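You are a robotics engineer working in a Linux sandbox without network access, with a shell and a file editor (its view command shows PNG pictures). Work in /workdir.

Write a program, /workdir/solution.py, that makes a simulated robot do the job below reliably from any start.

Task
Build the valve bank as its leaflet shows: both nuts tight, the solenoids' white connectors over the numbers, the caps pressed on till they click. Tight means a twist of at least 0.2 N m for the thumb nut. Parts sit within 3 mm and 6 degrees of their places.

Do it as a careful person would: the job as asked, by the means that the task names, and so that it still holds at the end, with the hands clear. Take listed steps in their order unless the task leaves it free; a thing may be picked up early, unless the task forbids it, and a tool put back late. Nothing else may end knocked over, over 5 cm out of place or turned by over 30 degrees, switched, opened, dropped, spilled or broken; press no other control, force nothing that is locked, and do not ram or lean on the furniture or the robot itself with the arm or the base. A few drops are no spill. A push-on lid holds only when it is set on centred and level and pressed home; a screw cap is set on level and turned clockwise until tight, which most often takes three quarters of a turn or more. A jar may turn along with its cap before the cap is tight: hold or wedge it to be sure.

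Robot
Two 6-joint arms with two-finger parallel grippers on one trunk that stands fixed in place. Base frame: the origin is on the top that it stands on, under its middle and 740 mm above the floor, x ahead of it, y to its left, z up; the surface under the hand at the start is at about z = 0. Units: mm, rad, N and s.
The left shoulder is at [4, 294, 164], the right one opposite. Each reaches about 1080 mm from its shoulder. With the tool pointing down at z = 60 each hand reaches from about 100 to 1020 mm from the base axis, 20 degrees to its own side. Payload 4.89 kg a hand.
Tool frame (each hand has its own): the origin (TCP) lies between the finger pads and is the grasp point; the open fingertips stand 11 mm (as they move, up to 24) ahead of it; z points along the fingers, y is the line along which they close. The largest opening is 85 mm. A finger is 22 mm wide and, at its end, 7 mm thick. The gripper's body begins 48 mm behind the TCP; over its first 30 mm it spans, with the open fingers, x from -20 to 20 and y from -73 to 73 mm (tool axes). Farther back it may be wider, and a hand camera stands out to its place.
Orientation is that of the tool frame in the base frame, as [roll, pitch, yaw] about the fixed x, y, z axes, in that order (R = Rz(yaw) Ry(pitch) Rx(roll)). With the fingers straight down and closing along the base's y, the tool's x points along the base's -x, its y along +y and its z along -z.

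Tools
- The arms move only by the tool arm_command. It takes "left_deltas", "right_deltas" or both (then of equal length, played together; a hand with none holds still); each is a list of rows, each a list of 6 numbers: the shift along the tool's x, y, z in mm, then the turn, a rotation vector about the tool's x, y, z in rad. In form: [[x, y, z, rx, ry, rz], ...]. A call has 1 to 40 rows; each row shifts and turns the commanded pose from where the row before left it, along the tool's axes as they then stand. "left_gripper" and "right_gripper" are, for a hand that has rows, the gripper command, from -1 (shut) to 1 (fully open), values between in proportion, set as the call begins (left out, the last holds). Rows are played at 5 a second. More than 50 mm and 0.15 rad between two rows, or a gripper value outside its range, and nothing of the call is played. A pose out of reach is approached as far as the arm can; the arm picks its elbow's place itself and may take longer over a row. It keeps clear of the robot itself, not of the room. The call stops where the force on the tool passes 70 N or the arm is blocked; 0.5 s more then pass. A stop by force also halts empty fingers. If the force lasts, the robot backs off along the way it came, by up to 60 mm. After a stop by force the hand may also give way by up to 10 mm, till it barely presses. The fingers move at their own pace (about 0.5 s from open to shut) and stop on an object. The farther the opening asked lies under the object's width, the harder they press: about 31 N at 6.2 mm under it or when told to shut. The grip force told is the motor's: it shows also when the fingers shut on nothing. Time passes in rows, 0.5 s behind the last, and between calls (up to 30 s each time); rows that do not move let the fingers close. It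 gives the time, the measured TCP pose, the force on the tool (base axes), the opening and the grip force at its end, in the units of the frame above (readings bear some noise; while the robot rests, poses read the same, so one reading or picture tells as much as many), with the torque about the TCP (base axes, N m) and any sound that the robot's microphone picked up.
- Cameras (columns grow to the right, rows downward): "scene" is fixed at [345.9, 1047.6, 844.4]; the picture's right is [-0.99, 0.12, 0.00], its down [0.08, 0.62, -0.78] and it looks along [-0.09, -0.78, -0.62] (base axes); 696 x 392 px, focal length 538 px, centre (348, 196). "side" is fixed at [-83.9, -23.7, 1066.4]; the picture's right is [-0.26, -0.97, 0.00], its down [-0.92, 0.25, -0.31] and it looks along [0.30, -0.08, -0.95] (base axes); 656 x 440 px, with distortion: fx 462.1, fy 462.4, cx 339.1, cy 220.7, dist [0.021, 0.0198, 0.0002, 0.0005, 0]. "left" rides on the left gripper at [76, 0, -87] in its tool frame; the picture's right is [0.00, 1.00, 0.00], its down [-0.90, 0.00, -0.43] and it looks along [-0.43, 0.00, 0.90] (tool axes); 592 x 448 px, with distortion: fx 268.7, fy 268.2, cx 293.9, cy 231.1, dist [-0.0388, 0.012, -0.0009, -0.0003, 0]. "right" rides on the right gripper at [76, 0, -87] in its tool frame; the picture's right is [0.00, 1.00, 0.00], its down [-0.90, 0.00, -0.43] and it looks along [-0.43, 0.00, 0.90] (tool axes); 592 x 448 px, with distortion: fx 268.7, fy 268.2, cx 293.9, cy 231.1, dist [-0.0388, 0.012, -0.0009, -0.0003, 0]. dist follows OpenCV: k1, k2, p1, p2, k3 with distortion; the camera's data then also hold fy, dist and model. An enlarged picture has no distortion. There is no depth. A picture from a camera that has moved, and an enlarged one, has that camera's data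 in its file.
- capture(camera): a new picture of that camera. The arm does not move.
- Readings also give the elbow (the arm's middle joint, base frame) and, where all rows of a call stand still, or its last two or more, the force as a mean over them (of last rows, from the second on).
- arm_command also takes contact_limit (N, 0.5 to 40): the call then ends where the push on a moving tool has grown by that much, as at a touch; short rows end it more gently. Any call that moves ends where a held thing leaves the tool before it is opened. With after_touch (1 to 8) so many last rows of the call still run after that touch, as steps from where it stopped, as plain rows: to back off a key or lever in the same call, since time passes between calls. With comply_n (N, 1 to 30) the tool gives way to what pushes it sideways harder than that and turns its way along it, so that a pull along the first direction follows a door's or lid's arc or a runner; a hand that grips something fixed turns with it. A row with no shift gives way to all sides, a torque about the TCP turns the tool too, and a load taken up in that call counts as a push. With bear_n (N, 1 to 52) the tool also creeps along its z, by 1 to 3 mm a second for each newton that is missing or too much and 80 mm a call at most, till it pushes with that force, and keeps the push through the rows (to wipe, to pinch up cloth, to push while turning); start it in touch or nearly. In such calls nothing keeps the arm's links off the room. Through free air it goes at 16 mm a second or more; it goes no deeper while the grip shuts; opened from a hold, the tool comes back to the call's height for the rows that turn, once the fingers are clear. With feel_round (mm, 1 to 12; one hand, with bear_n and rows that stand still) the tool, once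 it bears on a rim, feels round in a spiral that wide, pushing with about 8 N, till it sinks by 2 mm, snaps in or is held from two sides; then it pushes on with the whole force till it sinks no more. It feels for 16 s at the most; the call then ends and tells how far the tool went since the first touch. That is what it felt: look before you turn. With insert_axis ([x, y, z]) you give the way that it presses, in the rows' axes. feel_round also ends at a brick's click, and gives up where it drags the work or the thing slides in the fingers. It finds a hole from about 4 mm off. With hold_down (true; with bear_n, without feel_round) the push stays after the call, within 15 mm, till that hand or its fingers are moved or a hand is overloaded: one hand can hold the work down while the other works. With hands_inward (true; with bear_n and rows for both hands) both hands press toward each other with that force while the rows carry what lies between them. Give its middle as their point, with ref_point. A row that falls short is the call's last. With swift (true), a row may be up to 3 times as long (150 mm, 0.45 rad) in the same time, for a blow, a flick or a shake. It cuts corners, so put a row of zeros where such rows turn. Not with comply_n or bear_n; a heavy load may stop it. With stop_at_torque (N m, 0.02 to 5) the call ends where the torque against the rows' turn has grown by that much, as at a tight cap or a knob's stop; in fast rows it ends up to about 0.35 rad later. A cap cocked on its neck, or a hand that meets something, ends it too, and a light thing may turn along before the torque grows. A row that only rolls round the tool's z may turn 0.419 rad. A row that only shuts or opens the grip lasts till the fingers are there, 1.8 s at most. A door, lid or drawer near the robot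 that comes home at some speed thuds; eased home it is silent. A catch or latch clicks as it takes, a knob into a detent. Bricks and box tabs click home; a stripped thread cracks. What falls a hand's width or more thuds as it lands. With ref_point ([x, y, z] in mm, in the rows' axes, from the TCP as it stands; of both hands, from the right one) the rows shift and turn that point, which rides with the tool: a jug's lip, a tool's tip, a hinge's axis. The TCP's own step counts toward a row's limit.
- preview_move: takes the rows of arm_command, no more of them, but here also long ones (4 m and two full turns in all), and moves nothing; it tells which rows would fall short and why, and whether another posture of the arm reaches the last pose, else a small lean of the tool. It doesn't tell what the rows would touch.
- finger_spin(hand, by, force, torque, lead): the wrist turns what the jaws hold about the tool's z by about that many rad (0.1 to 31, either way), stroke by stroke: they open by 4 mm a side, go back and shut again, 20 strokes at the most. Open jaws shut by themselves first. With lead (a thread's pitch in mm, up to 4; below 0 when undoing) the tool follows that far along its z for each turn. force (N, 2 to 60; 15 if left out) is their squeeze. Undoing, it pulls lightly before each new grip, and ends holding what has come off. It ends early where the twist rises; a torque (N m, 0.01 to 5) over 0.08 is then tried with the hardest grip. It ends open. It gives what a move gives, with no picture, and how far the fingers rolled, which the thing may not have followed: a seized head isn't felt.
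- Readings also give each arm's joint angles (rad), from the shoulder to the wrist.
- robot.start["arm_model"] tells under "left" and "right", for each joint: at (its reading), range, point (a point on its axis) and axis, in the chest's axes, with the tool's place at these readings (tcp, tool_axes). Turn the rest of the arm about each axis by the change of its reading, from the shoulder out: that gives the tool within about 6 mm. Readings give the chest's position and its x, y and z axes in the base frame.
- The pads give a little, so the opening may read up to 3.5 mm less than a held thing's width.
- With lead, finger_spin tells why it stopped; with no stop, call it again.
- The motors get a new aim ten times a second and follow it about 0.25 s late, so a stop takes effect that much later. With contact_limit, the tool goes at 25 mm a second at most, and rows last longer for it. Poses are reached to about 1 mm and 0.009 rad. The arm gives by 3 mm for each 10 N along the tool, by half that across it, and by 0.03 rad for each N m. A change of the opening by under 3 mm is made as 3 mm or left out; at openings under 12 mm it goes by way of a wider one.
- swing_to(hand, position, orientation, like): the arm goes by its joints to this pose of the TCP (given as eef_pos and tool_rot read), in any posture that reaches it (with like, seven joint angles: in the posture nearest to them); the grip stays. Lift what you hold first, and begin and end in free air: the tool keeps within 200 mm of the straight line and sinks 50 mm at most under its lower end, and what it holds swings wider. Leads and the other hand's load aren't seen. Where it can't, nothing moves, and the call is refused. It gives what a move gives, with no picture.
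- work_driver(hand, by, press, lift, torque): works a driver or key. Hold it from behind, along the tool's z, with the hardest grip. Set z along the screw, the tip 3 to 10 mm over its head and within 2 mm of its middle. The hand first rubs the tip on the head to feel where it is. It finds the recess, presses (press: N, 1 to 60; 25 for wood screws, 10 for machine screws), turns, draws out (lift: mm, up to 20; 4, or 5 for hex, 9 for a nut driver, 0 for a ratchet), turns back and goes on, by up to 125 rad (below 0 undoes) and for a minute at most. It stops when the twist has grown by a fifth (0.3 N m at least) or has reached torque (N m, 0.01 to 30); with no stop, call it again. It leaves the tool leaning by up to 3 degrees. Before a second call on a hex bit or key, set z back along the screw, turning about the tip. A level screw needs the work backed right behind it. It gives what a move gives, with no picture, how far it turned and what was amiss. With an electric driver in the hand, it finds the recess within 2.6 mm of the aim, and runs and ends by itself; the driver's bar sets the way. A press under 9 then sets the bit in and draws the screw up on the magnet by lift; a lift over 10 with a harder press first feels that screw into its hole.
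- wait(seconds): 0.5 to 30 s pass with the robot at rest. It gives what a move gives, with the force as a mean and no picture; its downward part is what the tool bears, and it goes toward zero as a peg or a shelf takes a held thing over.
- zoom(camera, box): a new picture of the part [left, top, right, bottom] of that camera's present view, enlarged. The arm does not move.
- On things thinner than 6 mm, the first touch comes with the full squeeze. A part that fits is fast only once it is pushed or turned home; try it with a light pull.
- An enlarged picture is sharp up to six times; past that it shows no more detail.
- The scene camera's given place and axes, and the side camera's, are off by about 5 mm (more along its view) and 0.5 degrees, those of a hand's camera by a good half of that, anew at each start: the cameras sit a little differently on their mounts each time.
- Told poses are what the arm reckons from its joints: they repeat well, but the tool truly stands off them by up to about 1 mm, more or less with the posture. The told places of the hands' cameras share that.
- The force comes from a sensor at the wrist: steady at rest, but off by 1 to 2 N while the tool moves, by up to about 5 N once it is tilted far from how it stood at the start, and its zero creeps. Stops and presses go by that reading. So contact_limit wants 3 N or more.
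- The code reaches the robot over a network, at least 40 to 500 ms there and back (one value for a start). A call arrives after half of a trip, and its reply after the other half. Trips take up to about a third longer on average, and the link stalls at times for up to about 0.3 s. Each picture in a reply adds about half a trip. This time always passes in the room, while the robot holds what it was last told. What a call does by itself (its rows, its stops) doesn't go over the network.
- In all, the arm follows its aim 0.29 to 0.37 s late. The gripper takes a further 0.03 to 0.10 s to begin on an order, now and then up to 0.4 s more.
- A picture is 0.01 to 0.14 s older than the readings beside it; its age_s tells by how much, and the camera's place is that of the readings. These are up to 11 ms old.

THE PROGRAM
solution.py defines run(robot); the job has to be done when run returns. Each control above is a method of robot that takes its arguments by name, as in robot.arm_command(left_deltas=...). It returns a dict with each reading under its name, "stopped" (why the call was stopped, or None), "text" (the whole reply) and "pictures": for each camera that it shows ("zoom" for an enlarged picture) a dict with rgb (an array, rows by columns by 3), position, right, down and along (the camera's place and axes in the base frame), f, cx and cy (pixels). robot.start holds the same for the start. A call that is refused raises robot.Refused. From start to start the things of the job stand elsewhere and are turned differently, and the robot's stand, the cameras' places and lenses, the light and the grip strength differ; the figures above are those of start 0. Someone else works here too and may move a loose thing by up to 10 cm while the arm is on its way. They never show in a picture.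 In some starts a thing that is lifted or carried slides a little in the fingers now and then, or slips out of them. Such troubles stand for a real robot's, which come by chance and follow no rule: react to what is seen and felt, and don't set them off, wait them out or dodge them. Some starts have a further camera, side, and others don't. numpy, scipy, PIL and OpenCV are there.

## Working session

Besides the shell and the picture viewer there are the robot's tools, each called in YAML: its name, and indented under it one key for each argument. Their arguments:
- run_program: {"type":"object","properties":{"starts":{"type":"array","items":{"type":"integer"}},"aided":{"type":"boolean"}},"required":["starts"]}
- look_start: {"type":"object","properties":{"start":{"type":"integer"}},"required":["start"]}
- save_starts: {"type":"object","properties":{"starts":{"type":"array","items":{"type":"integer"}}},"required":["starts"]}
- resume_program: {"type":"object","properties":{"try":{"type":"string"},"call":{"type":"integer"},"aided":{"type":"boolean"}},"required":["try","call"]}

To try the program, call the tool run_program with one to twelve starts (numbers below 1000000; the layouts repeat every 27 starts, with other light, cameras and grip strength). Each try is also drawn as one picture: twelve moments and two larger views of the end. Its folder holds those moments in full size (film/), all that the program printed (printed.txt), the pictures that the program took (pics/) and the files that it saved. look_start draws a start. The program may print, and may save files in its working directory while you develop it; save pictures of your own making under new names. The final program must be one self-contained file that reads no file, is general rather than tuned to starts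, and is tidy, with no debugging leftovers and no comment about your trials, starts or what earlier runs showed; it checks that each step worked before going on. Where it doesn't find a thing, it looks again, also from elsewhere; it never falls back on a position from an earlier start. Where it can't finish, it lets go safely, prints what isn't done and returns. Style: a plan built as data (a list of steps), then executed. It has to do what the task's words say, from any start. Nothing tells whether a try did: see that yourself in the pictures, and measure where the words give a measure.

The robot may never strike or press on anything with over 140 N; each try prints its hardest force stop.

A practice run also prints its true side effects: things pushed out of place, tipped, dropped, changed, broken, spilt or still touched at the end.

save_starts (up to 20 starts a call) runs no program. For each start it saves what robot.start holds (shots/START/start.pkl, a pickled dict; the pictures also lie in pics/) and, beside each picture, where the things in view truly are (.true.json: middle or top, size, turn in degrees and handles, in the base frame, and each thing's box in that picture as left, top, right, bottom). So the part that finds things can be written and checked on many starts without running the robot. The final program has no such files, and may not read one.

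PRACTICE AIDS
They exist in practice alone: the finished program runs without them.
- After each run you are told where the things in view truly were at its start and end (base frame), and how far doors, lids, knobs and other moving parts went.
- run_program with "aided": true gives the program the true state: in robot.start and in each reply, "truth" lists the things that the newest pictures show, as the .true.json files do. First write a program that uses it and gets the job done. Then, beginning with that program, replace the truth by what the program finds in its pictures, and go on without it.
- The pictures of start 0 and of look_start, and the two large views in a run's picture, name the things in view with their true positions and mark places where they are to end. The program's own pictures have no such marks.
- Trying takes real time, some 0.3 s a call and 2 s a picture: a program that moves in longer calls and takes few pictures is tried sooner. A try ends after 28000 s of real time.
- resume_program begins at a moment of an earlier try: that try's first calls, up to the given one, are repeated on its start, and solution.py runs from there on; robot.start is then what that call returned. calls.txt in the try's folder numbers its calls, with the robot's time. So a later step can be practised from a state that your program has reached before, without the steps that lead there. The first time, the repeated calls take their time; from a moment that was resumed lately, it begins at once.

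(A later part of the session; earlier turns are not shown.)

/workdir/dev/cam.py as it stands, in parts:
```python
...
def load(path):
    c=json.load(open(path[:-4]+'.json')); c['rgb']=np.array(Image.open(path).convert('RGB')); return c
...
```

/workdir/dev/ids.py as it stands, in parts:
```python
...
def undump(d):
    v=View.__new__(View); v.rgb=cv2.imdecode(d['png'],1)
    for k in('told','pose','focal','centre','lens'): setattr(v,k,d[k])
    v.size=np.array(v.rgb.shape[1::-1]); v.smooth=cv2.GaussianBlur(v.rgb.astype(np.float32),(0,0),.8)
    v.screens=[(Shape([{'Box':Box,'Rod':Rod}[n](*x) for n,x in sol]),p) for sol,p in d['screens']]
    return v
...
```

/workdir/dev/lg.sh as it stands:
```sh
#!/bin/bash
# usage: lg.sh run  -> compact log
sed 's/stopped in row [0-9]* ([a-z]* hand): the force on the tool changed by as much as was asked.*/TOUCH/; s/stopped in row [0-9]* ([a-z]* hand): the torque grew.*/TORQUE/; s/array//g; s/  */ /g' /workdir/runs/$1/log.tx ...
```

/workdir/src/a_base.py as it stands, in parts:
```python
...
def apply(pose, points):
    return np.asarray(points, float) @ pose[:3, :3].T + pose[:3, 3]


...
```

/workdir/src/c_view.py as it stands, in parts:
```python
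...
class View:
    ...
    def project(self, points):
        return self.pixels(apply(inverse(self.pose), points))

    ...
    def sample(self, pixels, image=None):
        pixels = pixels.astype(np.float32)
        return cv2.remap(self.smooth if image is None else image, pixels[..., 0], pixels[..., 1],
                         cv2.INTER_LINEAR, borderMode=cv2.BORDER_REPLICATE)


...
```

run_program:
  starts: [3,6,11,10,12,13,14,15,16,17]
  aided: true

```text
start 3: the program ran to its end; ended at 936 s after 639 calls; force stops 0; side effects: none; picture: runs/030_start3/film.png
truly, at the start (base frame, mm): valve cartridge middle [392.0, 192.0, 39.0], turned 177.0 degrees; valve cartridge middle [384.0, 79.0, 39.0], turned -21.0 degrees; valve cartridge middle [389.0, -124.0, 39.0], turned 76.0 degrees; clamp bar middle [174.0, 204.0, 18.0], turned -73.0 degrees; red solenoid middle [213.0, -501.0, 16.0], turned -93.0 degrees; black solenoid middle [151.0, -174.0, 16.0], turned -39.0 degrees; green solenoid middle [329.0, -276.0, 16.0], turned 117.0 degrees; thumb nut middle [271.0, -374.0, 9.0], turned 75.0 degrees; thumb nut middle [98.0, -262.0, 9.0], turned -19.0 degrees; solenoid cap middle [164.0, -30.0, 8.0], turned -73.0 degrees; solenoid cap middle [349.0, -408.0, 8.0], turned 74.0 degrees; solenoid cap middle [375.0, -607.0, 8.0], turned -50.0 degrees; stock carton middle [599.0, 214.0, 45.0], turned -91.0 degrees; stock carton middle [599.0, -420.0, 50.0], turned -89.0 degrees; valve bank leaflet middle [537.0, -103.0, 133.0], turned -91.0 degrees; stock carton middle [599.0, 394.0, 60.0], turned -89.0 degrees
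truly, at the end (base frame, mm): valve cartridge middle [254.0, -155.0, 61.0], turned -150.0 degrees; valve cartridge middle [254.0, -51.0, 61.0], turned -97.0 degrees; valve cartridge middle [254.0, -103.0, 61.0], turned 107.0 degrees; clamp bar middle [254.0, -103.0, 54.0], turned 90.0 degrees; red solenoid middle [248.0, -51.0, 74.0], turned -90.0 degrees; black solenoid middle [248.0, -102.0, 74.0], turned -90.0 degrees; green solenoid middle [248.0, -156.0, 74.0], turned -90.0 degrees; thumb nut middle [254.0, -203.0, 67.0], turned 34.0 degrees; thumb nut middle [254.0, -3.0, 67.0], turned 158.0 degrees; solenoid cap middle [254.0, -103.0, 100.0], turned -103.0 degrees; solenoid cap middle [254.0, -52.0, 100.0], turned -106.0 degrees; solenoid cap middle [254.0, -155.0, 99.0], turned -169.0 degrees
The valve bank is built.

start 6: the program ran to its end; ended at 809 s after 578 calls; force stops 0; side effects: none; picture: runs/030_start6/film.png
truly, at the start (base frame, mm): valve cartridge middle [143.0, 107.0, 39.0], turned -56.0 degrees; valve cartridge middle [352.0, -15.0, 39.0], turned 54.0 degrees; valve cartridge middle [347.0, -119.0, 39.0], turned -23.0 degrees; clamp bar middle [216.0, 200.0, 18.0], turned -89.0 degrees; red solenoid middle [325.0, -265.0, 16.0], turned -114.0 degrees; black solenoid middle [148.0, -276.0, 16.0], turned 20.0 degrees; green solenoid middle [134.0, -66.0, 16.0], turned -71.0 degrees; thumb nut middle [285.0, -441.0, 9.0], turned 53.0 degrees; thumb nut middle [427.0, -389.0, 9.0], turned 23.0 degrees; solenoid cap middle [379.0, -536.0, 8.0], turned 39.0 degrees; solenoid cap middle [377.0, -207.0, 8.0], turned -36.0 degrees; stock carton middle [599.0, -420.0, 50.0], turned -89.0 degrees; stock carton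 middle [599.0, -600.0, 65.0], turned -90.0 degrees; valve bank leaflet middle [519.0, -103.0, 133.0], turned -92.0 degrees; stock carton middle [599.0, 214.0, 45.0], turned -91.0 degrees; cartridge rack middle [327.0, 197.0, 10.0], turned -90.0 degrees
truly, at the end (base frame, mm): valve cartridge middle [254.0, -51.0, 61.0], turned 169.0 degrees; valve cartridge middle [254.0, -103.0, 61.0], turned 85.0 degrees; valve cartridge middle [254.0, -154.0, 61.0], turned -8.0 degrees; clamp bar middle [254.0, -103.0, 54.0], turned -90.0 degrees; red solenoid middle [248.0, -51.0, 74.0], turned -90.0 degrees; black solenoid middle [248.0, -103.0, 74.0], turned -90.0 degrees; green solenoid middle [248.0, -155.0, 74.0], turned -90.0 degrees; thumb nut middle [254.0, -203.0, 67.0], turned -21.0 degrees; thumb nut middle [254.0, -3.0, 67.0], turned 118.0 degrees; solenoid cap middle [254.0, -103.0, 99.0], turned 54.0 degrees; solenoid cap middle [254.0, -154.0, 100.0], turned -167.0 degrees; solenoid cap middle [254.0, -51.0, 100.0], turned -35.0 degrees
The valve bank is built.

start 11: the program ran to its end; ended at 1291 s after 742 calls; force stops 0; side effects: none; picture: runs/030_start11/film.png
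truly, at the start (base frame, mm): valve cartridge middle [371.0, 108.0, 39.0], turned 10.0 degrees; valve cartridge middle [84.0, 203.0, 39.0], turned 119.0 degrees; valve cartridge middle [424.0, 280.0, 39.0], turned -47.0 degrees; clamp bar middle [249.0, 341.0, 18.0], turned -89.0 degrees; red solenoid middle [325.0, -237.0, 16.0], turned -78.0 degrees; black solenoid middle [234.0, -212.0, 16.0], turned 147.0 degrees; green solenoid middle [220.0, -460.0, 16.0], turned -13.0 degrees; thumb nut middle [325.0, -450.0, 9.0], turned -21.0 degrees; thumb nut middle [43.0, -197.0, 9.0], turned -114.0 degrees; solenoid cap middle [78.0, 17.0, 8.0], turned -72.0 degrees; solenoid cap middle [302.0, -291.0, 8.0], turned -5.0 degrees; solenoid cap middle [387.0, -341.0, 8.0], turned -59.0 degrees; stock carton middle [599.0, 314.0, 45.0], turned -91.0 degrees; stock carton middle [599.0, 494.0, 60.0], turned -90.0 degrees; stock carton middle [599.0, -320.0, 50.0], turned -90.0 degrees; valve bank leaflet middle [528.0, -3.0, 133.0], turned -90.0 degrees
truly, at the end (base frame, mm): valve cartridge middle [254.0, -55.0, 61.0], turned -95.0 degrees; valve cartridge middle [254.0, 49.0, 61.0], turned -1.0 degrees; valve cartridge middle [254.0, -4.0, 61.0], turned 13.0 degrees; clamp bar middle [253.0, -4.0, 54.0], turned -90.0 degrees; red solenoid middle [248.0, 49.0, 74.0], turned -90.0 degrees; black solenoid middle [247.0, -3.0, 74.0], turned -89.0 degrees; green solenoid middle [248.0, -56.0, 74.0], turned -90.0 degrees; thumb nut middle [254.0, 97.0, 67.0], turned 28.0 degrees; thumb nut middle [254.0, -103.0, 67.0], turned 33.0 degrees; solenoid cap middle [254.0, -55.0, 99.0], turned 3.0 degrees; solenoid cap middle [254.0, 49.0, 99.0], turned -155.0 degrees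; solenoid cap middle [254.0, -3.0, 100.0], turned -88.0 degrees
The valve bank is built.

start 10: the program ran to its end; ended at 1286 s after 715 calls; force stops 0; side effects: none; picture: runs/030_start10/film.png
truly, at the start (base frame, mm): valve cartridge middle [397.0, 261.0, 39.0], turned 147.0 degrees; valve cartridge middle [362.0, 177.0, 39.0], turned 173.0 degrees; valve cartridge middle [63.0, 291.0, 39.0], turned 53.0 degrees; clamp bar middle [241.0, 271.0, 18.0], turned -96.0 degrees; red solenoid middle [361.0, -121.0, 16.0], turned -130.0 degrees; black solenoid middle [119.0, -70.0, 16.0], turned -170.0 degrees; green solenoid middle [241.0, -430.0, 16.0], turned -54.0 degrees; thumb nut middle [288.0, -342.0, 9.0], turned -77.0 degrees; thumb nut middle [350.0, -272.0, 9.0], turned -91.0 degrees; solenoid cap middle [120.0, -7.0, 8.0], turned -131.0 degrees; solenoid cap middle [216.0, -192.0, 8.0], turned 139.0 degrees; solenoid cap middle [169.0, -493.0, 8.0], turned -126.0 degrees; stock carton middle [599.0, -320.0, 50.0], turned -90.0 degrees; stock carton middle [599.0, -500.0, 65.0], turned -90.0 degrees; valve bank leaflet middle [528.0, -3.0, 133.0], turned -90.0 degrees; cartridge rack middle [327.0, 297.0, 10.0], turned -90.0 degrees
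truly, at the end (base frame, mm): valve cartridge middle [255.0, -3.0, 61.0], turned -167.0 degrees; valve cartridge middle [254.0, 49.0, 61.0], turned 100.0 degrees; valve cartridge middle [254.0, -55.0, 61.0], turned 53.0 degrees; clamp bar middle [254.0, -2.0, 54.0], turned -90.0 degrees; red solenoid middle [248.0, 49.0, 74.0], turned -90.0 degrees; black solenoid middle [248.0, -2.0, 74.0], turned -90.0 degrees; green solenoid middle [248.0, -55.0, 74.0], turned 90.0 degrees; thumb nut middle [254.0, -103.0, 67.0], turned 18.0 degrees; thumb nut middle [254.0, 97.0, 67.0], turned -49.0 degrees; solenoid cap middle [254.0, -3.0, 100.0], turned -176.0 degrees; solenoid cap middle [254.0, 49.0, 99.0], turned -26.0 degrees; solenoid cap middle [254.0, -55.0, 100.0], turned -66.0 degrees
The valve bank is built.

start 12: the program ran to its end; ended at 877 s after 548 calls; force stops 0; side effects: none; picture: runs/030_start12/film.png
truly, at the start (base frame, mm): valve cartridge middle [326.0, 106.0, 39.0], turned 9.0 degrees; valve cartridge middle [363.0, 302.0, 39.0], turned -50.0 degrees; valve cartridge middle [14.0, 234.0, 39.0], turned -98.0 degrees; clamp bar middle [202.0, 336.0, 18.0], turned -89.0 degrees; red solenoid middle [101.0, -15.0, 16.0], turned 90.0 degrees; black solenoid middle [113.0, 75.0, 16.0], turned -75.0 degrees; green solenoid middle [355.0, -260.0, 16.0], turned -141.0 degrees; thumb nut middle [300.0, -39.0, 9.0], turned -74.0 degrees; thumb nut middle [260.0, -369.0, 9.0], turned 64.0 degrees; solenoid cap middle [94.0, -269.0, 8.0], turned 104.0 degrees; solenoid cap middle [131.0, -313.0, 8.0], turned 128.0 degrees; solenoid cap middle [206.0, -252.0, 8.0], turned 162.0 degrees; valve bank leaflet middle [485.0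, 43.0, 133.0], turned -91.0 degrees; stock carton middle [549.0, -270.0, 50.0], turned -90.0 degrees; stock carton middle [549.0, 364.0, 45.0], turned -91.0 degrees; cartridge rack middle [326.0, 310.0, 10.0], turned -84.0 degrees
truly, at the end (base frame, mm): valve cartridge middle [204.0, 47.0, 61.0], turned 39.0 degrees; valve cartridge middle [204.0, -5.0, 61.0], turned -5.0 degrees; valve cartridge middle [204.0, 99.0, 61.0], turned 142.0 degrees; clamp bar middle [203.0, 48.0, 54.0], turned -90.0 degrees; red solenoid middle [198.0, 99.0, 74.0], turned -90.0 degrees; black solenoid middle [198.0, 46.0, 74.0], turned -90.0 degrees; green solenoid middle [198.0, -6.0, 74.0], turned -90.0 degrees; thumb nut middle [204.0, 147.0, 67.0], turned -13.0 degrees; thumb nut middle [204.0, -53.0, 67.0], turned -148.0 degrees; solenoid cap middle [204.0, 47.0, 100.0], turned 88.0 degrees; solenoid cap middle [204.0, -5.0, 99.0], turned 158.0 degrees; solenoid cap middle [204.0, 99.0, 100.0], turned -166.0 degrees
The valve bank is built.

start 13: the program ran to its end; ended at 875 s after 578 calls; force stops 0; side effects: none; picture: runs/030_start13/film.png
truly, at the start (base frame, mm): valve cartridge middle [413.0, 422.0, 39.0], turned -24.0 degrees; valve cartridge middle [388.0, 22.0, 39.0], turned -160.0 degrees; valve cartridge middle [426.0, 278.0, 39.0], turned 78.0 degrees; clamp bar middle [189.0, 221.0, 18.0], turned -119.0 degrees; red solenoid middle [267.0, -381.0, 16.0], turned -111.0 degrees; black solenoid middle [311.0, -303.0, 16.0], turned 160.0 degrees; green solenoid middle [314.0, -190.0, 16.0], turned -121.0 degrees; thumb nut middle [90.0, -244.0, 9.0], turned 54.0 degrees; thumb nut middle [303.0, -458.0, 9.0], turned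 -148.0 degrees; solenoid cap middle [433.0, -287.0, 8.0], turned -52.0 degrees; solenoid cap middle [339.0, 34.0, 8.0], turned -29.0 degrees; solenoid cap middle [163.0, -229.0, 8.0], turned -174.0 degrees; stock carton middle [599.0, 314.0, 45.0], turned -91.0 degrees; stock carton middle [599.0, -320.0, 50.0], turned -90.0 degrees; stock carton middle [599.0, 494.0, 60.0], turned -90.0 degrees; valve bank leaflet middle [528.0, -3.0, 133.0], turned -90.0 degrees
truly, at the end (base frame, mm): valve cartridge middle [254.0, -55.0, 61.0], turned -70.0 degrees; valve cartridge middle [254.0, 49.0, 61.0], turned 141.0 degrees; valve cartridge middle [254.0, -3.0, 61.0], turned 138.0 degrees; clamp bar middle [253.0, -2.0, 54.0], turned -90.0 degrees; red solenoid middle [248.0, 49.0, 74.0], turned -90.0 degrees; black solenoid middle [248.0, -3.0, 74.0], turned -90.0 degrees; green solenoid middle [248.0, -56.0, 74.0], turned -90.0 degrees; thumb nut middle [254.0, 97.0, 67.0], turned 180.0 degrees; thumb nut middle [254.0, -103.0, 67.0], turned -170.0 degrees; solenoid cap middle [254.0, -55.0, 100.0], turned -142.0 degrees; solenoid cap middle [254.0, -3.0, 99.0], turned 31.0 degrees; solenoid cap middle [254.0, 49.0, 99.0], turned -91.0 degrees
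The valve bank is built.

start 14: the program ran to its end; ended at 277 s after 170 calls; force stops 0; side effects: none; picture: runs/030_start14/film.png
truly, at the start (base frame, mm): valve cartridge middle [344.0, 143.0, 39.0], turned -88.0 degrees; valve cartridge middle [254.0, 160.0, 39.0], turned -4.0 degrees; valve cartridge middle [91.0, 282.0, 39.0], turned -36.0 degrees; clamp bar middle [169.0, 260.0, 18.0], turned -80.0 degrees; red solenoid middle [188.0, -328.0, 16.0], turned 112.0 degrees; black solenoid middle [47.0, 83.0, 16.0], turned 94.0 degrees; green solenoid middle [253.0, -185.0, 16.0], turned 144.0 degrees; thumb nut middle [4.0, -112.0, 9.0], turned 178.0 degrees; thumb nut middle [214.0, -389.0, 9.0], turned -29.0 degrees; solenoid cap middle [310.0, -409.0, 8.0], turned -109.0 degrees; solenoid cap middle [292.0, 35.0, 8.0], turned -169.0 degrees; solenoid cap middle [341.0, -220.0, 8.0], turned -124.0 degrees; stock carton middle [549.0, -320.0, 50.0], turned -90.0 degrees; stock carton middle [549.0, -500.0, 65.0], turned -90.0 degrees; valve bank leaflet middle [478.0, -3.0, 133.0], turned -90.0 degrees; stock carton middle [549.0, 314.0, 45.0], turned -91.0 degrees
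truly, at the end (base frame, mm): valve cartridge middle [204.0, -3.0, 61.0], turned -58.0 degrees; valve cartridge middle [204.0, 48.0, 61.0], turned -125.0 degrees; valve cartridge middle [204.0, -55.0, 61.0], turned -21.0 degrees; clamp bar middle [346.0, 271.0, 4.0], turned 90.0 degrees; red solenoid middle [188.0, -328.0, 16.0], turned 112.0 degrees; black solenoid middle [47.0, 83.0, 16.0], turned 94.0 degrees; green solenoid middle [253.0, -185.0, 16.0], turned 144.0 degrees; thumb nut middle [4.0, -112.0, 9.0], turned 178.0 degrees; thumb nut middle [214.0, -389.0, 9.0], turned -29.0 degrees; solenoid cap middle [310.0, -409.0, 8.0], turned -109.0 degrees; solenoid cap middle [292.0, 35.0, 8.0], turned -169.0 degrees; solenoid cap middle [341.0, -220.0, 8.0], turned -124.0 degrees
Not done: clamp bar over the stems, thumb nut onto stud 1, thumb nut 1 tight, thumb nut onto stud 2, thumb nut 2 tight, red solenoid onto station 1, black solenoid onto station 2, green solenoid onto station 3, cap onto station 1, cap onto station 2, cap onto station 3.

start 15: the program ran to its end; ended at 820 s after 607 calls; force stops 0; side effects: none; picture: runs/030_start15/film.png
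truly, at the start (base frame, mm): valve cartridge middle [106.0, 236.0, 39.0], turned 78.0 degrees; valve cartridge middle [354.0, 168.0, 39.0], turned 100.0 degrees; valve cartridge middle [128.0, 56.0, 39.0], turned -20.0 degrees; clamp bar middle [227.0, 325.0, 18.0], turned -89.0 degrees; red solenoid middle [74.0, -168.0, 16.0], turned -75.0 degrees; black solenoid middle [85.0, -14.0, 16.0], turned -2.0 degrees; green solenoid middle [369.0, -71.0, 16.0], turned 178.0 degrees; thumb nut middle [189.0, -356.0, 9.0], turned -36.0 degrees; thumb nut middle [343.0, -175.0, 9.0], turned -81.0 degrees; solenoid cap middle [290.0, -403.0, 8.0], turned -87.0 degrees; solenoid cap middle [154.0, -174.0, 8.0], turned -9.0 degrees; solenoid cap middle [273.0, -294.0, 8.0], turned -151.0 degrees; valve bank leaflet middle [523.0, -3.0, 133.0], turned -92.0 degrees; stock carton middle [599.0, -320.0, 50.0], turned -90.0 degrees; stock carton middle [599.0, 314.0, 45.0], turned -91.0 degrees; stock carton middle [599.0, 494.0, 60.0], turned -90.0 degrees
truly, at the end (base frame, mm): valve cartridge middle [254.0, 49.0, 61.0], turned -43.0 degrees; valve cartridge middle [254.0, -3.0, 61.0], turned 115.0 degrees; valve cartridge middle [254.0, -55.0, 61.0], turned -20.0 degrees; clamp bar middle [254.0, -3.0, 54.0], turned -90.0 degrees; red solenoid middle [247.0, 49.0, 74.0], turned -90.0 degrees; black solenoid middle [247.0, -3.0, 74.0], turned -90.0 degrees; green solenoid middle [248.0, -55.0, 74.0], turned -90.0 degrees; thumb nut middle [254.0, -103.0, 67.0], turned 128.0 degrees; thumb nut middle [254.0, 97.0, 67.0], turned -40.0 degrees; solenoid cap middle [254.0, -55.0, 99.0], turned -88.0 degrees; solenoid cap middle [254.0, -3.0, 99.0], turned -9.0 degrees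; solenoid cap middle [254.0, 49.0, 99.0], turned 44.0 degrees
The valve bank is built.

start 16: the program ran to its end; ended at 860 s after 583 calls; force stops 0; side effects: none; picture: runs/030_start16/film.png
truly, at the start (base frame, mm): valve cartridge middle [334.0, -40.0, 39.0], turned 32.0 degrees; valve cartridge middle [93.0, 154.0, 39.0], turned 80.0 degrees; valve cartridge middle [434.0, 184.0, 39.0], turned -109.0 degrees; clamp bar middle [236.0, 196.0, 18.0], turned -90.0 degrees; red solenoid middle [246.0, -592.0, 16.0], turned 2.0 degrees; black solenoid middle [367.0, -368.0, 16.0], turned -43.0 degrees; green solenoid middle [196.0, -374.0, 16.0], turned -44.0 degrees; thumb nut middle [303.0, -318.0, 9.0], turned -14.0 degrees; thumb nut middle [241.0, -435.0, 9.0], turned 64.0 degrees; solenoid cap middle [326.0, 63.0, 8.0], turned -84.0 degrees; solenoid cap middle [360.0, -477.0, 8.0], turned 51.0 degrees; solenoid cap middle [352.0, -139.0, 8.0], turned 47.0 degrees; stock carton middle [599.0, 214.0, 45.0], turned -91.0 degrees; stock carton middle [599.0, 394.0, 60.0], turned -89.0 degrees; valve bank leaflet middle [531.0, -105.0, 133.0], turned -92.0 degrees; cartridge rack middle [327.0, 197.0, 10.0], turned -90.0 degrees
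truly, at the end (base frame, mm): valve cartridge middle [254.0, -103.0, 61.0], turned 65.0 degrees; valve cartridge middle [254.0, -51.0, 61.0], turned -55.0 degrees; valve cartridge middle [254.0, -155.0, 61.0], turned -33.0 degrees; clamp bar middle [253.0, -102.0, 54.0], turned -90.0 degrees; red solenoid middle [249.0, -51.0, 74.0], turned -90.0 degrees; black solenoid middle [248.0, -103.0, 74.0], turned -90.0 degrees; green solenoid middle [249.0, -154.0, 74.0], turned -90.0 degrees; thumb nut middle [254.0, -3.0, 67.0], turned 32.0 degrees; thumb nut middle [254.0, -203.0, 67.0], turned 174.0 degrees; solenoid cap middle [254.0, -103.0, 100.0], turned -70.0 degrees; solenoid cap middle [254.0, -155.0, 99.0], turned 54.0 degrees; solenoid cap middle [254.0, -51.0, 100.0], turned 107.0 degrees
The valve bank is built.

start 17: the program ran to its end; ended at 1030 s after 622 calls; force stops 0; side effects: none; picture: runs/030_start17/film.png
truly, at the start (base frame, mm): valve cartridge middle [405.0, 148.0, 39.0], turned 94.0 degrees; valve cartridge middle [162.0, -63.0, 39.0], turned -140.0 degrees; valve cartridge middle [311.0, -94.0, 39.0], turned 126.0 degrees; clamp bar middle [247.0, 228.0, 18.0], turned -82.0 degrees; red solenoid middle [331.0, -299.0, 16.0], turned -79.0 degrees; black solenoid middle [190.0, -493.0, 16.0], turned 62.0 degrees; green solenoid middle [71.0, -88.0, 16.0], turned -162.0 degrees; thumb nut middle [250.0, -454.0, 9.0], turned 60.0 degrees; thumb nut middle [337.0, -571.0, 9.0], turned -85.0 degrees; solenoid cap middle [380.0, -179.0, 8.0], turned -18.0 degrees; solenoid cap middle [179.0, -266.0, 8.0], turned -119.0 degrees; solenoid cap middle [81.0, -282.0, 8.0], turned -131.0 degrees; stock carton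 middle [599.0, 394.0, 60.0], turned -90.0 degrees; valve bank leaflet middle [519.0, -100.0, 133.0], turned -91.0 degrees; stock carton middle [599.0, 214.0, 45.0], turned -91.0 degrees; stock carton middle [599.0, -420.0, 50.0], turned -90.0 degrees
truly, at the end (base frame, mm): valve cartridge middle [254.0, -155.0, 61.0], turned 142.0 degrees; valve cartridge middle [254.0, -51.0, 61.0], turned 86.0 degrees; valve cartridge middle [254.0, -103.0, 61.0], turned -144.0 degrees; clamp bar middle [254.0, -103.0, 54.0], turned -90.0 degrees; red solenoid middle [248.0, -51.0, 74.0], turned -90.0 degrees; black solenoid middle [248.0, -103.0, 74.0], turned -90.0 degrees; green solenoid middle [248.0, -155.0, 74.0], turned -90.0 degrees; thumb nut middle [254.0, -203.0, 67.0], turned -7.0 degrees; thumb nut middle [254.0, -3.0, 67.0], turned -2.0 degrees; solenoid cap middle [254.0, -51.0, 99.0], turned -49.0 degrees; solenoid cap middle [254.0, -102.0, 100.0], turned -104.0 degrees; solenoid cap middle [254.0, -155.0, 100.0], turned -130.0 degrees
The valve bank is built.
```

```bash
cd /workdir; for r in runs/030_start*; do echo "== $r $(grep -c DONE $r/log.txt) $(tail -1 $r/log.txt | cut -c1-6)"; grep '!!!' $r/log.txt | cut -c1-170 | head -30; done
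```

```text
== runs/030_start10 14  1802 
  406 !!! [183] clamp bar over the stems: the right arm was stopped: stopped in row 7 (right hand): the held thing left the tool; the commanded pose is now the measured o
  447 !!! [200] clamp bar over the stems: the right arm was stopped: stopped in row 5 (right hand): the held thing left the tool; the commanded pose is now the measured o
  765 !!! [324] thumb nut onto stud 2: the left arm was stopped: stopped in row 5 (left hand): the held thing left the tool; the commanded pose is now the measured one
  871 !!! [362] thumb nut onto stud 2: the fingers missed the thumb nut
 1262 !!! [476] black solenoid onto station 2: the left arm was stopped: stopped in row 5 (left hand): the held thing left the tool; the commanded pose is now the measure
 1390 !!! [521] green solenoid onto station 3: the left arm was stopped: stopped in row 6 (left hand): the held thing left the tool; the commanded pose is now the measure
 1673 !!! [666] cap onto station 3: the cap has slid in the fingers
 1802 !!! [715] The valve bank is built.
== runs/030_start11 14  1931 
  213 !!! [97] cartridge into bore 2: the right arm was stopped: stopped in row 6 (right hand): the held thing left the tool; the commanded pose is now the measured one
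  286 !!! [134] cartridge into bore 3: the cartridge is no longer where it was seen
  315 !!! [146] cartridge into bore 3: the cartridge is no longer where it was seen
  347 !!! [158] cartridge into bore 3: the cartridge is no longer where it was seen
  397 !!! [173] cartridge into bore 3: the cartridge is no longer where it was seen
  440 !!! [185] cartridge into bore 3: the cartridge is no longer where it was seen
  484 !!! [197] cartridge into bore 3: the cartridge is no longer where it was seen
  546 !!! [214] cartridge into bore 3: the fingers came down on something at the cartridge
 1522 !!! [545] green solenoid onto station 3: the left arm was stopped: stopped in row 6 (left hand): the held thing left the tool; the commanded pose is now the measure
 1544 !!! [557] green solenoid onto station 3: the green solenoid is no longer where it was seen
 1931 !!! [742] The valve bank is built.
== runs/030_start12 14  1379 
 1022 !!! [408] cap onto station 1: the cap is no longer where it was seen
 1379 !!! [548] The valve bank is built.
== runs/030_start13 14  1342 
 1012 !!! [440] cap onto station 1: the fingers missed the cap
 1342 !!! [578] The valve bank is built.
== runs/030_start14 3   414 
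  314 !!! [158] clamp bar over the stems: the clamp bar has slid in the fingers
  345 !!! [167] clamp bar over the stems: neither hand can get at a clamp bar
  353 !!! [167] clamp bar over the stems: neither hand can get at a clamp bar
  363 !!! [167] clamp bar over the stems: neither hand can get at a clamp bar
  372 !!! [167] clamp bar over the stems: neither hand can get at a clamp bar
  381 !!! [167] clamp bar over the stems: neither hand can get at a clamp bar
  414 !!! [170] Not done: clamp bar over the stems, thumb nut onto stud 1, thumb nut 1 tight, thumb nut onto stud 2, thumb nut 2 tight, red solenoid onto station 1, black
== runs/030_start15 14  1323 
  266 !!! [152] clamp bar over the stems: the right arm was stopped: stopped in row 5 (right hand): the held thing left the tool; the commanded pose is now the measured o
  287 !!! [164] clamp bar over the stems: the clamp bar is no longer where it was seen
  307 !!! [176] clamp bar over the stems: the clamp bar is no longer where it was seen
  334 !!! [193] clamp bar over the stems: the clamp bar is no longer where it was seen
  355 !!! [209] clamp bar over the stems: the fingers missed the clamp bar
  373 !!! [222] clamp bar over the stems: the clamp bar is no longer where it was seen
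 1323 !!! [607] The valve bank is built.
== runs/030_start16 14  1411 
  320 !!! [163] clamp bar over the stems: the right arm was stopped: stopped in row 4 (right hand): the held thing left the tool; the commanded pose is now the measured o
  425 !!! [216] thumb nut onto stud 1: the thumb nut has slid in the fingers
 1411 !!! [583] The valve bank is built.
== runs/030_start17 14  1560 
 1053 !!! [400] black solenoid onto station 2: the black solenoid has slid in the fingers
 1175 !!! [444] green solenoid onto station 3: the green solenoid is no longer where it was seen
 1560 !!! [622] The valve bank is built.
== runs/030_start3 14  1480 
  297 !!! [157] clamp bar over the stems: the right arm was stopped: stopped in row 5 (right hand): the held thing left the tool; the commanded pose is now the measured o
  373 !!! [200] thumb nut onto stud 1: the thumb nut is no longer where it was seen
  768 !!! [351] red solenoid onto station 1: the left arm was stopped: stopped in row 6 (left hand): the held thing left the tool; the commanded pose is now the measured 
 1260 !!! [553] cap onto station 3: the right arm was stopped: stopped in row 5 (right hand): the held thing left the tool; the commanded pose is now the measured one
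 1480 !!! [639] The valve bank is built.
== runs/030_start6 14  1322 
 1322 !!! [578] The valve bank is built.
```

```bash
cd /workdir
cp -r src tmp/src_030; dev/lg.sh 030_start10 | sed -n '/DONE black/,/DONE green/p'; cat tmp/g1.py tmp/i3.py
```

```text
 1354 [507] === DONE black solenoid onto station 2 t 926.0
 1366 id 86 green [ 249. -429.] -> ('green solenoid', ([ 241. , -430.1, 16. ]), 0, -54, 1.23)
 1374 [514] near087 left green solenoid w 46 lean 0.00 [ 246.4 -426.9 0. ] fit [ 0.6 -0.2] s 0.69 dz -0.0 true [-0.6 0.4 0. ] -54.0 0
 1386 [520] gripped088 w 46.0 g 40.9 fit [ 0.1 -0.3] s 0.70 off [-0.1 -0.1 0.2] slide [-1.1 2. ] 0.8 s 0.94 true [-0.9 0.6 0. ] -54.0 0
 1390 [521] stopped in row 6 (left hand): the held thing left the tool 
 1390 !!! [521] green solenoid onto station 3: the left arm was stopped: stopped in row 6 (left hand): the held thing left the tool; the commanded pose is now the measured one
 1402 id 89 green [ 211. -329.] -> ('green solenoid', ([ 209.2, -330. , 16. ]), 0, -34, 1.18)
 1412 id 90 green [ 208. -320.] -> ('green solenoid', ([ 209.6, -329. , 16. ]), 0, -34, 1.05)
 1418 [533] near091 left green solenoid w 46 lean 0.00 [ 212.4 -324.2 0. ] fit [-0.6 -0.1] s 0.68 dz -0.0 true [ 0. -0.9 0. ] 146.0 180
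 1428 [538] gripped092 w 46.0 g 40.0 fit [-0.4 0.4] s 0.61 off [-0.7 -0.1 0.7] slide [-1.2 2.2] 0.9 s 0.87 true [ 0.7 -0.9 -0. ] 145.0 180
 1448 [543] gauge093 w 46.0 still 0.94 of 79 med 0.06 slide [-0.5 1.4] -1.0 s 0.81 true [-0.2 -0.8 -0. ] 90.0 180
 1449 [544] manifold094 [253.77 -2.68 -0. ] [-0.31 -0.12 0. ] s 0.91 225
 1455 [549] left 51.5 tcp [248. -54.9 142.1] F [-0.5, 0.1, -0.1] Tz 0.01 w 46.0 g 40.5 q5 2.49
 1459 [550] stopped in row 11 (left hand): TOUCH 
 1464 [552] left -0.3 tcp [247.8 -54.7 90.6] F [-0.9, 1.3, 5.9] Tz 0.03 w 46.0 g 41.0 q5 2.49
 1469 [555] confirm095 [-0.17 0.6 -1.62] yaw -0.6 s 0.92 147 true [ 0.3 -0.3 0.3] 90.0 180
 1469 [555] === DONE green solenoid onto station 3 t 1014.9
exec(open('/workdir/dev/ids.py').read())
ims=[]
for f in sys.argv[1:]:
    d=pickle.load(open('/workdir/runs/'+f+'.pkl','rb')); v=undump(d['view']); k=KN[d['kind']]
    P=d['tool']@d['held'] if d['held'] is not None else d['place']
    ims.append(draw(v,[(k.shape,P)],1))
n=3
while len(ims)%n: ims.append(ims[0]*0)
cv2.imwrite('/workdir/tmp/b.png',np.vstack([np.hstack(ims[i:i+n]) for i in range(0,len(ims),n)])[...,::-1])
exec(open('/workdir/dev/ids.py').read())
ims=[]
for f in sys.argv[1:]:
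    c,cell,opts,t=case('/workdir/runs/'+f+'.pkl'); v=c.view
    gx=norm(np.sqrt(v.smooth+8)[:,2:]-np.sqrt(v.smooth+8)[:,:-2]); print(f,c.white,np.median(gx).round(3),[l for k,l in opts])
    ims.append(np.vstack([cv2.resize(v.rgb,(300,227)),cv2.resize(show(c)[100:700,100:700],(300,300))]))
cv2.imwrite('/workdir/tmp/a.png',np.hstack(ims)[...,::-1])
```

```bash
cd /workdir; cat > dev/v.py <<'EOF'
# usage: v.py cols run/pkl ...  -> raw pictures to tmp/b.png
import sys,pickle,cv2,numpy as np
n=int(sys.argv[1]); ims=[cv2.imdecode(pickle.load(open('/workdir/runs/'+f+'.pkl','rb'))['view']['png'],1) for f in sys.argv[2:]]
ims=[cv2.resize(i,(480,363),interpolation=cv2.INTER_AREA) for i in ims]
while len(ims)%n: ims.append(ims[0]*0)
cv2.imwrite('/workdir/tmp/b.png',np.vstack([np.hstack(ims[i:i+n]) for i in range(0,len(ims),n)])[...,::-1])
EOF
R=030_start10; python3 dev/v.py 3 $R/id086 $R/near087 $R/gripped088 $R/id090 $R/near091 $R/gripped092
```

```text
(no output)
```

View /workdir/tmp/b.png

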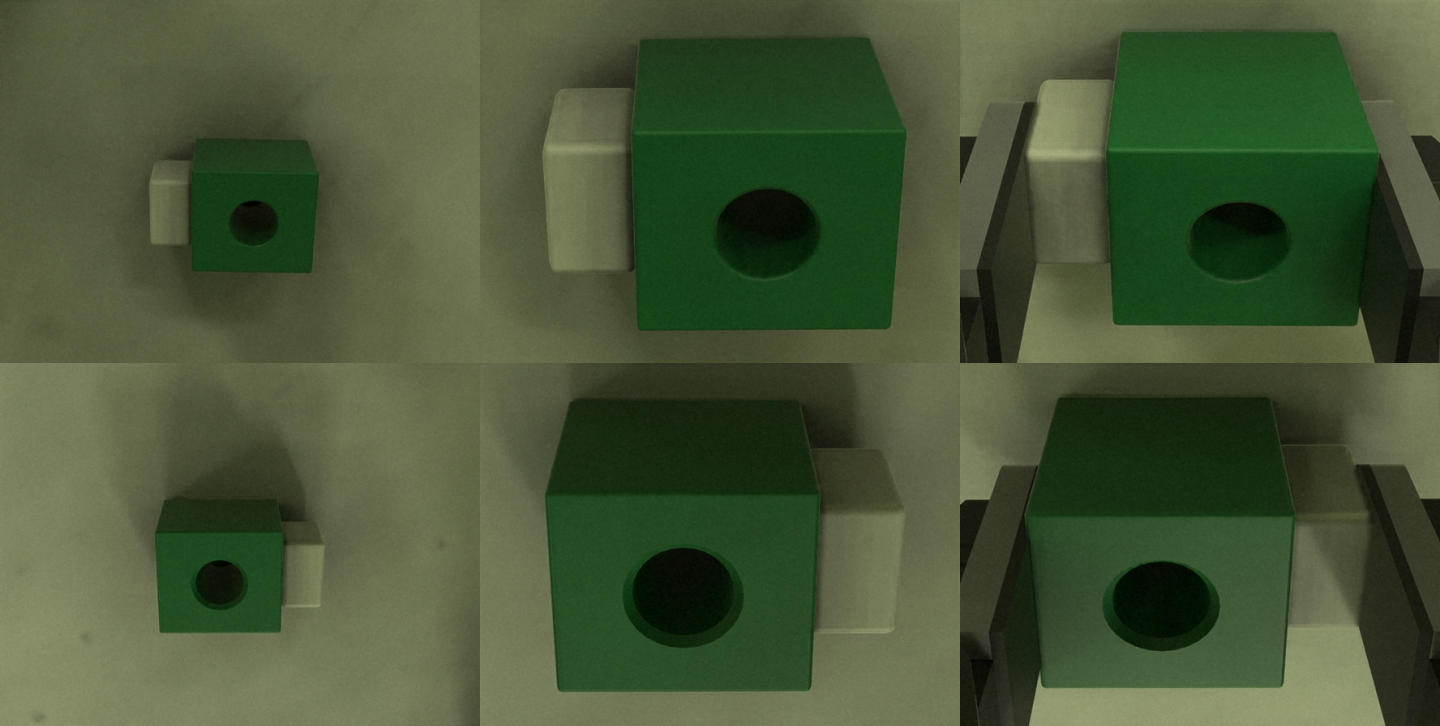

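```bash
cd /workdir; for r in runs/023_start* runs/030_start*; do dev/lg.sh ${r#runs/} 170 | awk -v r=${r#runs/} '/left the tool/&&/!!!/{print r, $0; f=1; next} f&&/near[0-9]/{print "      ",$0; f=0}' | sed 's/the [a-z]* arm was stopped.*//; s/ fit .* true/ true/'; done
```

```text
023_start11  278 !!! cartridge into bore 3: 
        305 [142] near031 right cartridge w 12 lean 0.72 relay [432. 223.1 18.9] true [-0.6 -0. 0.4] 116.0 101
023_start11  374 !!! cartridge into bore 3: 
        396 [183] near039 right cartridge w 12 lean 0.15 relay [380.7 107.6 18.9] true [-0.9 1.1 0.4] 30.0 101
023_start11  504 !!! cartridge into bore 3: 
        526 [245] near051 left cartridge w 12 lean 0.02 relay [ 105.8 -162.6 18.9] true [ 1.2 -0.6 0.4] 128.0 101
023_start11  807 !!! cartridge into bore 3: 
        836 [398] near083 left cartridge w 12 lean 0.72 relay [ 168.7 -142.6 18.9] true [1.1 0.4 0.4] 53.0 101
023_start11  1363 !!! thumb nut 2 tight: 
        1390 [565] near109 left thumb nut w 25 lean 0.00 [ 58.3 -194.5 0. ] true [-0.3 -0.5 -0. ] -77.0 0
023_start3  187 !!! cartridge into bore 2: 
        208 [111] near024 right cartridge w 12 lean 0.00 [391.4 192.1 -0. ] true [ 0.6 -0.1 1.2] 177.0 0
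023_start3  279 !!! cartridge into bore 3: 
        306 [156] near034 right cartridge w 12 lean 0.15 relay [386.5 -62. 18.9] true [ 0.1 -0.2 0.4] 134.0 101
023_start3  317 !!! cartridge into bore 3: 
023_start4  138 !!! cartridge into bore 1: 
        156 [85] near018 right cartridge w 12 lean 0.00 [320. 158.9 -0. ] true [0. 0.1 1.2] 124.0 0
030_start10  406 !!! [183] clamp bar over the stems: 
        434 [195] near039 right clamp bar w 36 lean 0.00 [149.9 74.2 0. ] true [ 0.1 0.8 -0. ] -89.0 180
030_start10  447 !!! [200] clamp bar over the stems: 
        473 [213] near043 right clamp bar w 36 lean 0.00 [149.7 75.2 -0. ] true [0.3 0.8 0. ] -89.0 180
030_start10  765 !!! [324] thumb nut onto stud 2: 
        797 [337] near059 left thumb nut w 25 lean 0.15 relay [ 265. -345.2 5.3] true [-0.4 -0. 0.8] 2.0 48
030_start10  1262 !!! [476] black solenoid onto station 2: 
        1295 [489] near081 left black solenoid w 46 lean 0.00 [120.7 -82.4 0. ] true [ 0.6 -0.4 0. ] -167.0 0
030_start10  1390 !!! [521] green solenoid onto station 3: 
        1418 [533] near091 left green solenoid w 46 lean 0.00 [ 212.4 -324.2 0. ] true [ 0. -0.9 0. ] 146.0 180
030_start11  213 !!! [97] cartridge into bore 2: 
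        231 [109] near024 right cartridge w 12 lean 0.00 [424.8 278.8 0. ] true [-0.8 1.2 1.2] -47.0 0
030_start11  1522 !!! [545] green solenoid onto station 3: 
        1544 [557] near097 left green solenoid w 46 lean 0.70 relay [ 288.1 -366.9 15. ] true [-81.5 41.2 0. ] 160.0 90
030_start15  266 !!! [152] clamp bar over the stems: 
        287 [164] near036 right clamp bar w 36 lean 0.00 [190.4 315.4 14. ] true [ 0.6 -0.4 -6. ] -102.0 4
030_start16  320 !!! [163] clamp bar over the stems: 
        337 [176] near036 right clamp bar w 36 lean 0.00 [235.5 196.2 14. ] true [ 0.5 -0.2 -0. ] -90.0 0
030_start3  297 !!! [157] clamp bar over the stems: 
        316 [169] near036 right clamp bar w 36 lean 0.00 [174.8 204.3 14. ] true [ 0.2 0.7 -0. ] -74.0 0
030_start3  768 !!! [351] red solenoid onto station 1: 
        802 [364] near061 left red solenoid w 46 lean 0.35 relay [ 221.3 -466.1 -0. ] true [0.1 0.1 0. ] -133.0 0
030_start3  1260 !!! [553] cap onto station 3: 
        1305 [570] near099 right cap w 19 lean 0.17 relay [ 424. -496. 9.5] true [-1. -0.4 -0.5] -42.0 90
```

```bash
cd /workdir; R=030_start10; ls runs/$R | grep -E '0(3[0-9]|4[0-7])'; dev/lg.sh $R 150| sed -n '/DONE cartridge into bore 3/,/DONE clamp/p' | grep -v TOUCH
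```

```text
confirm033.pkl
confirm047.pkl
gauge031.pkl
gauge045.pkl
gripped030.pkl
gripped036.pkl
gripped040.pkl
gripped044.pkl
id034.pkl
id037.pkl
id038.pkl
id041.pkl
id042.pkl
manifold032.pkl
manifold046.pkl
near035.pkl
near039.pkl
near043.pkl
 368 [169] === DONE cartridge into bore 3 t 283.9
 377 id 34 blue [241. 275.] -> ('clamp bar', ([240.9, 270.1, 18. ]), 0, 84, 1.37)
 384 [176] near035 right clamp bar w 36 lean 0.00 [240.9 269.8 14. ] fit [ 0. -0.4] s 0.92 dz 0.0 true [ 0.1 1.2 -0. ] -96.0 0
 394 [180] gripped036 w 36.0 g 40.9 fit [-0.9 -0.2] s 0.90 off [0.8 0.9 1.7] slide [ 0.2 -0.5] -0.1 s 0.94 true [ 1.1 1.4 -0. ] -96.0 0
 406 [183] stopped in row 7 (right hand): the held thing left the tool 
 406 !!! [183] clamp bar over the stems: the right arm was stopped: stopped in row 7 (right hand): the held thing left the tool; the commanded pose is
 417 id 37 blue [152. 75.] -> ('clamp bar', ([150.3, 75.9, 4. ]), 0, 91, 1.5)
 427 id 38 blue [150. 77.] -> ('clamp bar', ([149.8, 74.1, 4. ]), 0, 91, 1.36)
 434 [195] near039 right clamp bar w 36 lean 0.00 [149.9 74.2 0. ] fit [0.1 0.1] s 0.98 dz 0.0 true [ 0.1 0.8 -0. ] -89.0 180
 443 [199] gripped040 w 36.0 g 40.5 fit [-0.8 0.3] s 0.92 off [-0.2 0.8 0.9] slide [ 0.2 -0.2] -0.1 s 0.94 true [ 0.8 0.5 -0. ] -89.0 180
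 447 [200] stopped in row 5 (right hand): the held thing left the tool 
 447 !!! [200] clamp bar over the stems: the right arm was stopped: stopped in row 5 (right hand): the held thing left the tool; the commanded pose is
 459 id 41 blue [150. 76.] -> ('clamp bar', ([151.5, 76.2, 4. ]), 0, 91, 1.38)
 466 id 42 blue [150. 77.] -> ('clamp bar', ([150. , 75.2, 4. ]), 0, 91, 1.37)
 473 [213] near043 right clamp bar w 36 lean 0.00 [149.7 75.2 -0. ] fit [-0.3 -0. ] s 1.00 dz 0.0 true [0.3 0.8 0. ] -89.0 180
 487 [220] gripped044 w 36.0 g 40.7 fit [-0.8 0.1] s 0.90 off [-0.2 0.9 0.6] slide [ 0.2 -0.3] -0.0 s 0.94 true [ 0.4 0.7 -0. ] -89.0 180
 501 [225] gauge045 w 36.0 still 0.94 of 62 med 0.06 slide [ 0.4 -0.6] 0.1 s 0.93 true [ 0.7 0.7 -0.6] -90.0 180
 503 [226] manifold046 [253.56 -3.73 -0. ] [-0.15 0.16 -0. ] s 1.00 81
 512 [231] left 58.7 tcp [254.5 22.6 133.7] F [0.4, 0.2, -1.2] Tz 0.0 w 36.0 g 40.4 q5 -0.70
 526 [234] left -0.1 tcp [254.6 22.5 75.2] F [-0.4, -1.0, 3.9] Tz 0.02 w 36.0 g 40.5 q5 -0.70
 534 [237] confirm047 [0.59 0.05 0.48] yaw 0.2 s 0.93 214 true [0.4 1.7 0.3] -90.0 180
 534 [237] === DONE clamp bar over the stems t 395.1
```

```bash
cd /workdir; R=030_start10; python3 dev/v.py 3 $R/id034 $R/near035 $R/gripped036 $R/id042 $R/near043 $R/gripped044
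```

```text
(no output)
```

View /workdir/tmp/b.png

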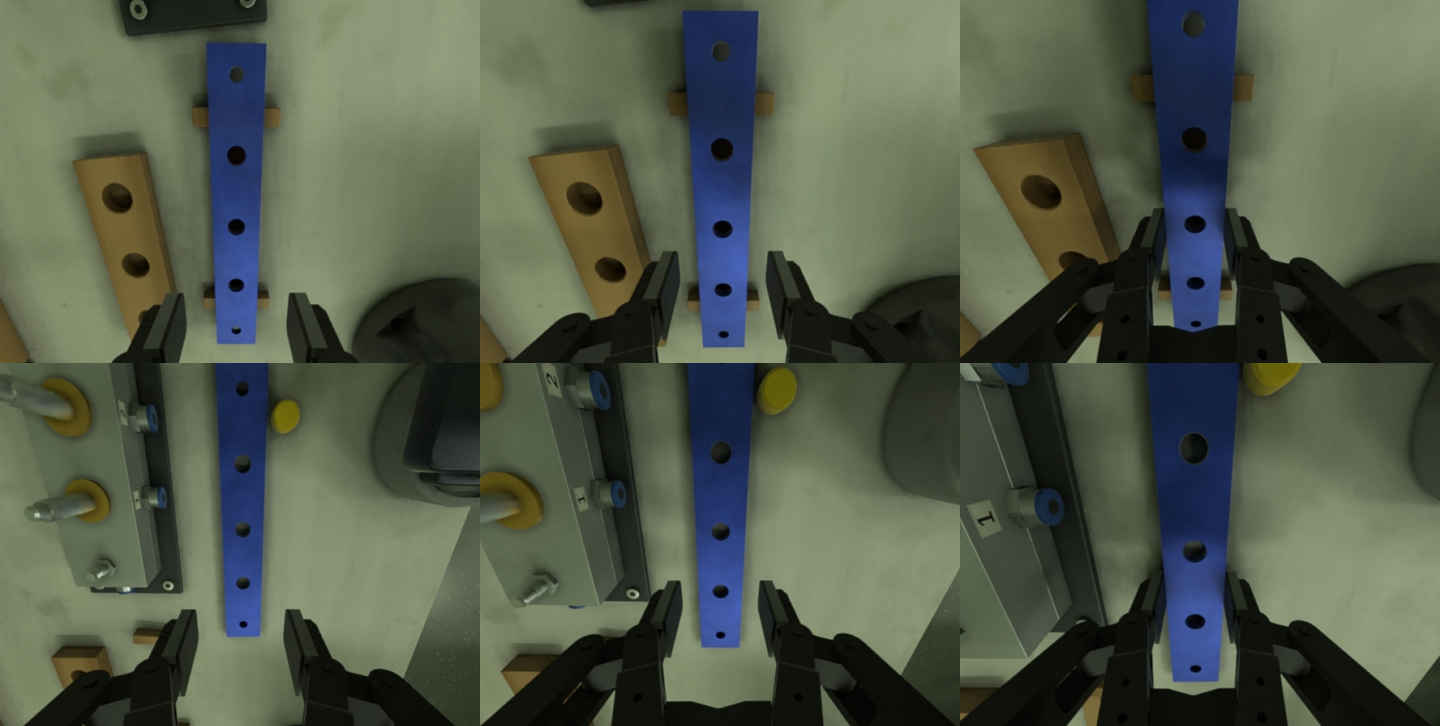

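```bash
cd /workdir; cat > tmp/h1.py <<'EOF'
exec(open('/workdir/dev/ids.py').read())
rows=[]
for f in ['near035','gripped036','near039','gripped044','confirm047']:
    d=pickle.load(open('/workdir/runs/030_start10/'+f+'.pkl','rb')); v=undump(d['view']); P=d['place']
    ims=[]
    for x in (-100,-52,0,52,100):
        g=np.dstack([*np.meshgrid(np.linspace(-10,10,160)+x,np.linspace(-10,10,160)),np.full((160,160),8.)])
        im=v.sample(v.project(apply(P,g)),v.rgb).astype(float)
        ims.append(np.clip(255*(im/160)**.6,0,255).astype(np.uint8))
    rows.append(np.hstack(ims))
cv2.imwrite('tmp/a.png',np.vstack(rows)[...,::-1])
EOF
python3 tmp/h1.py
```

```text
(no output)
```

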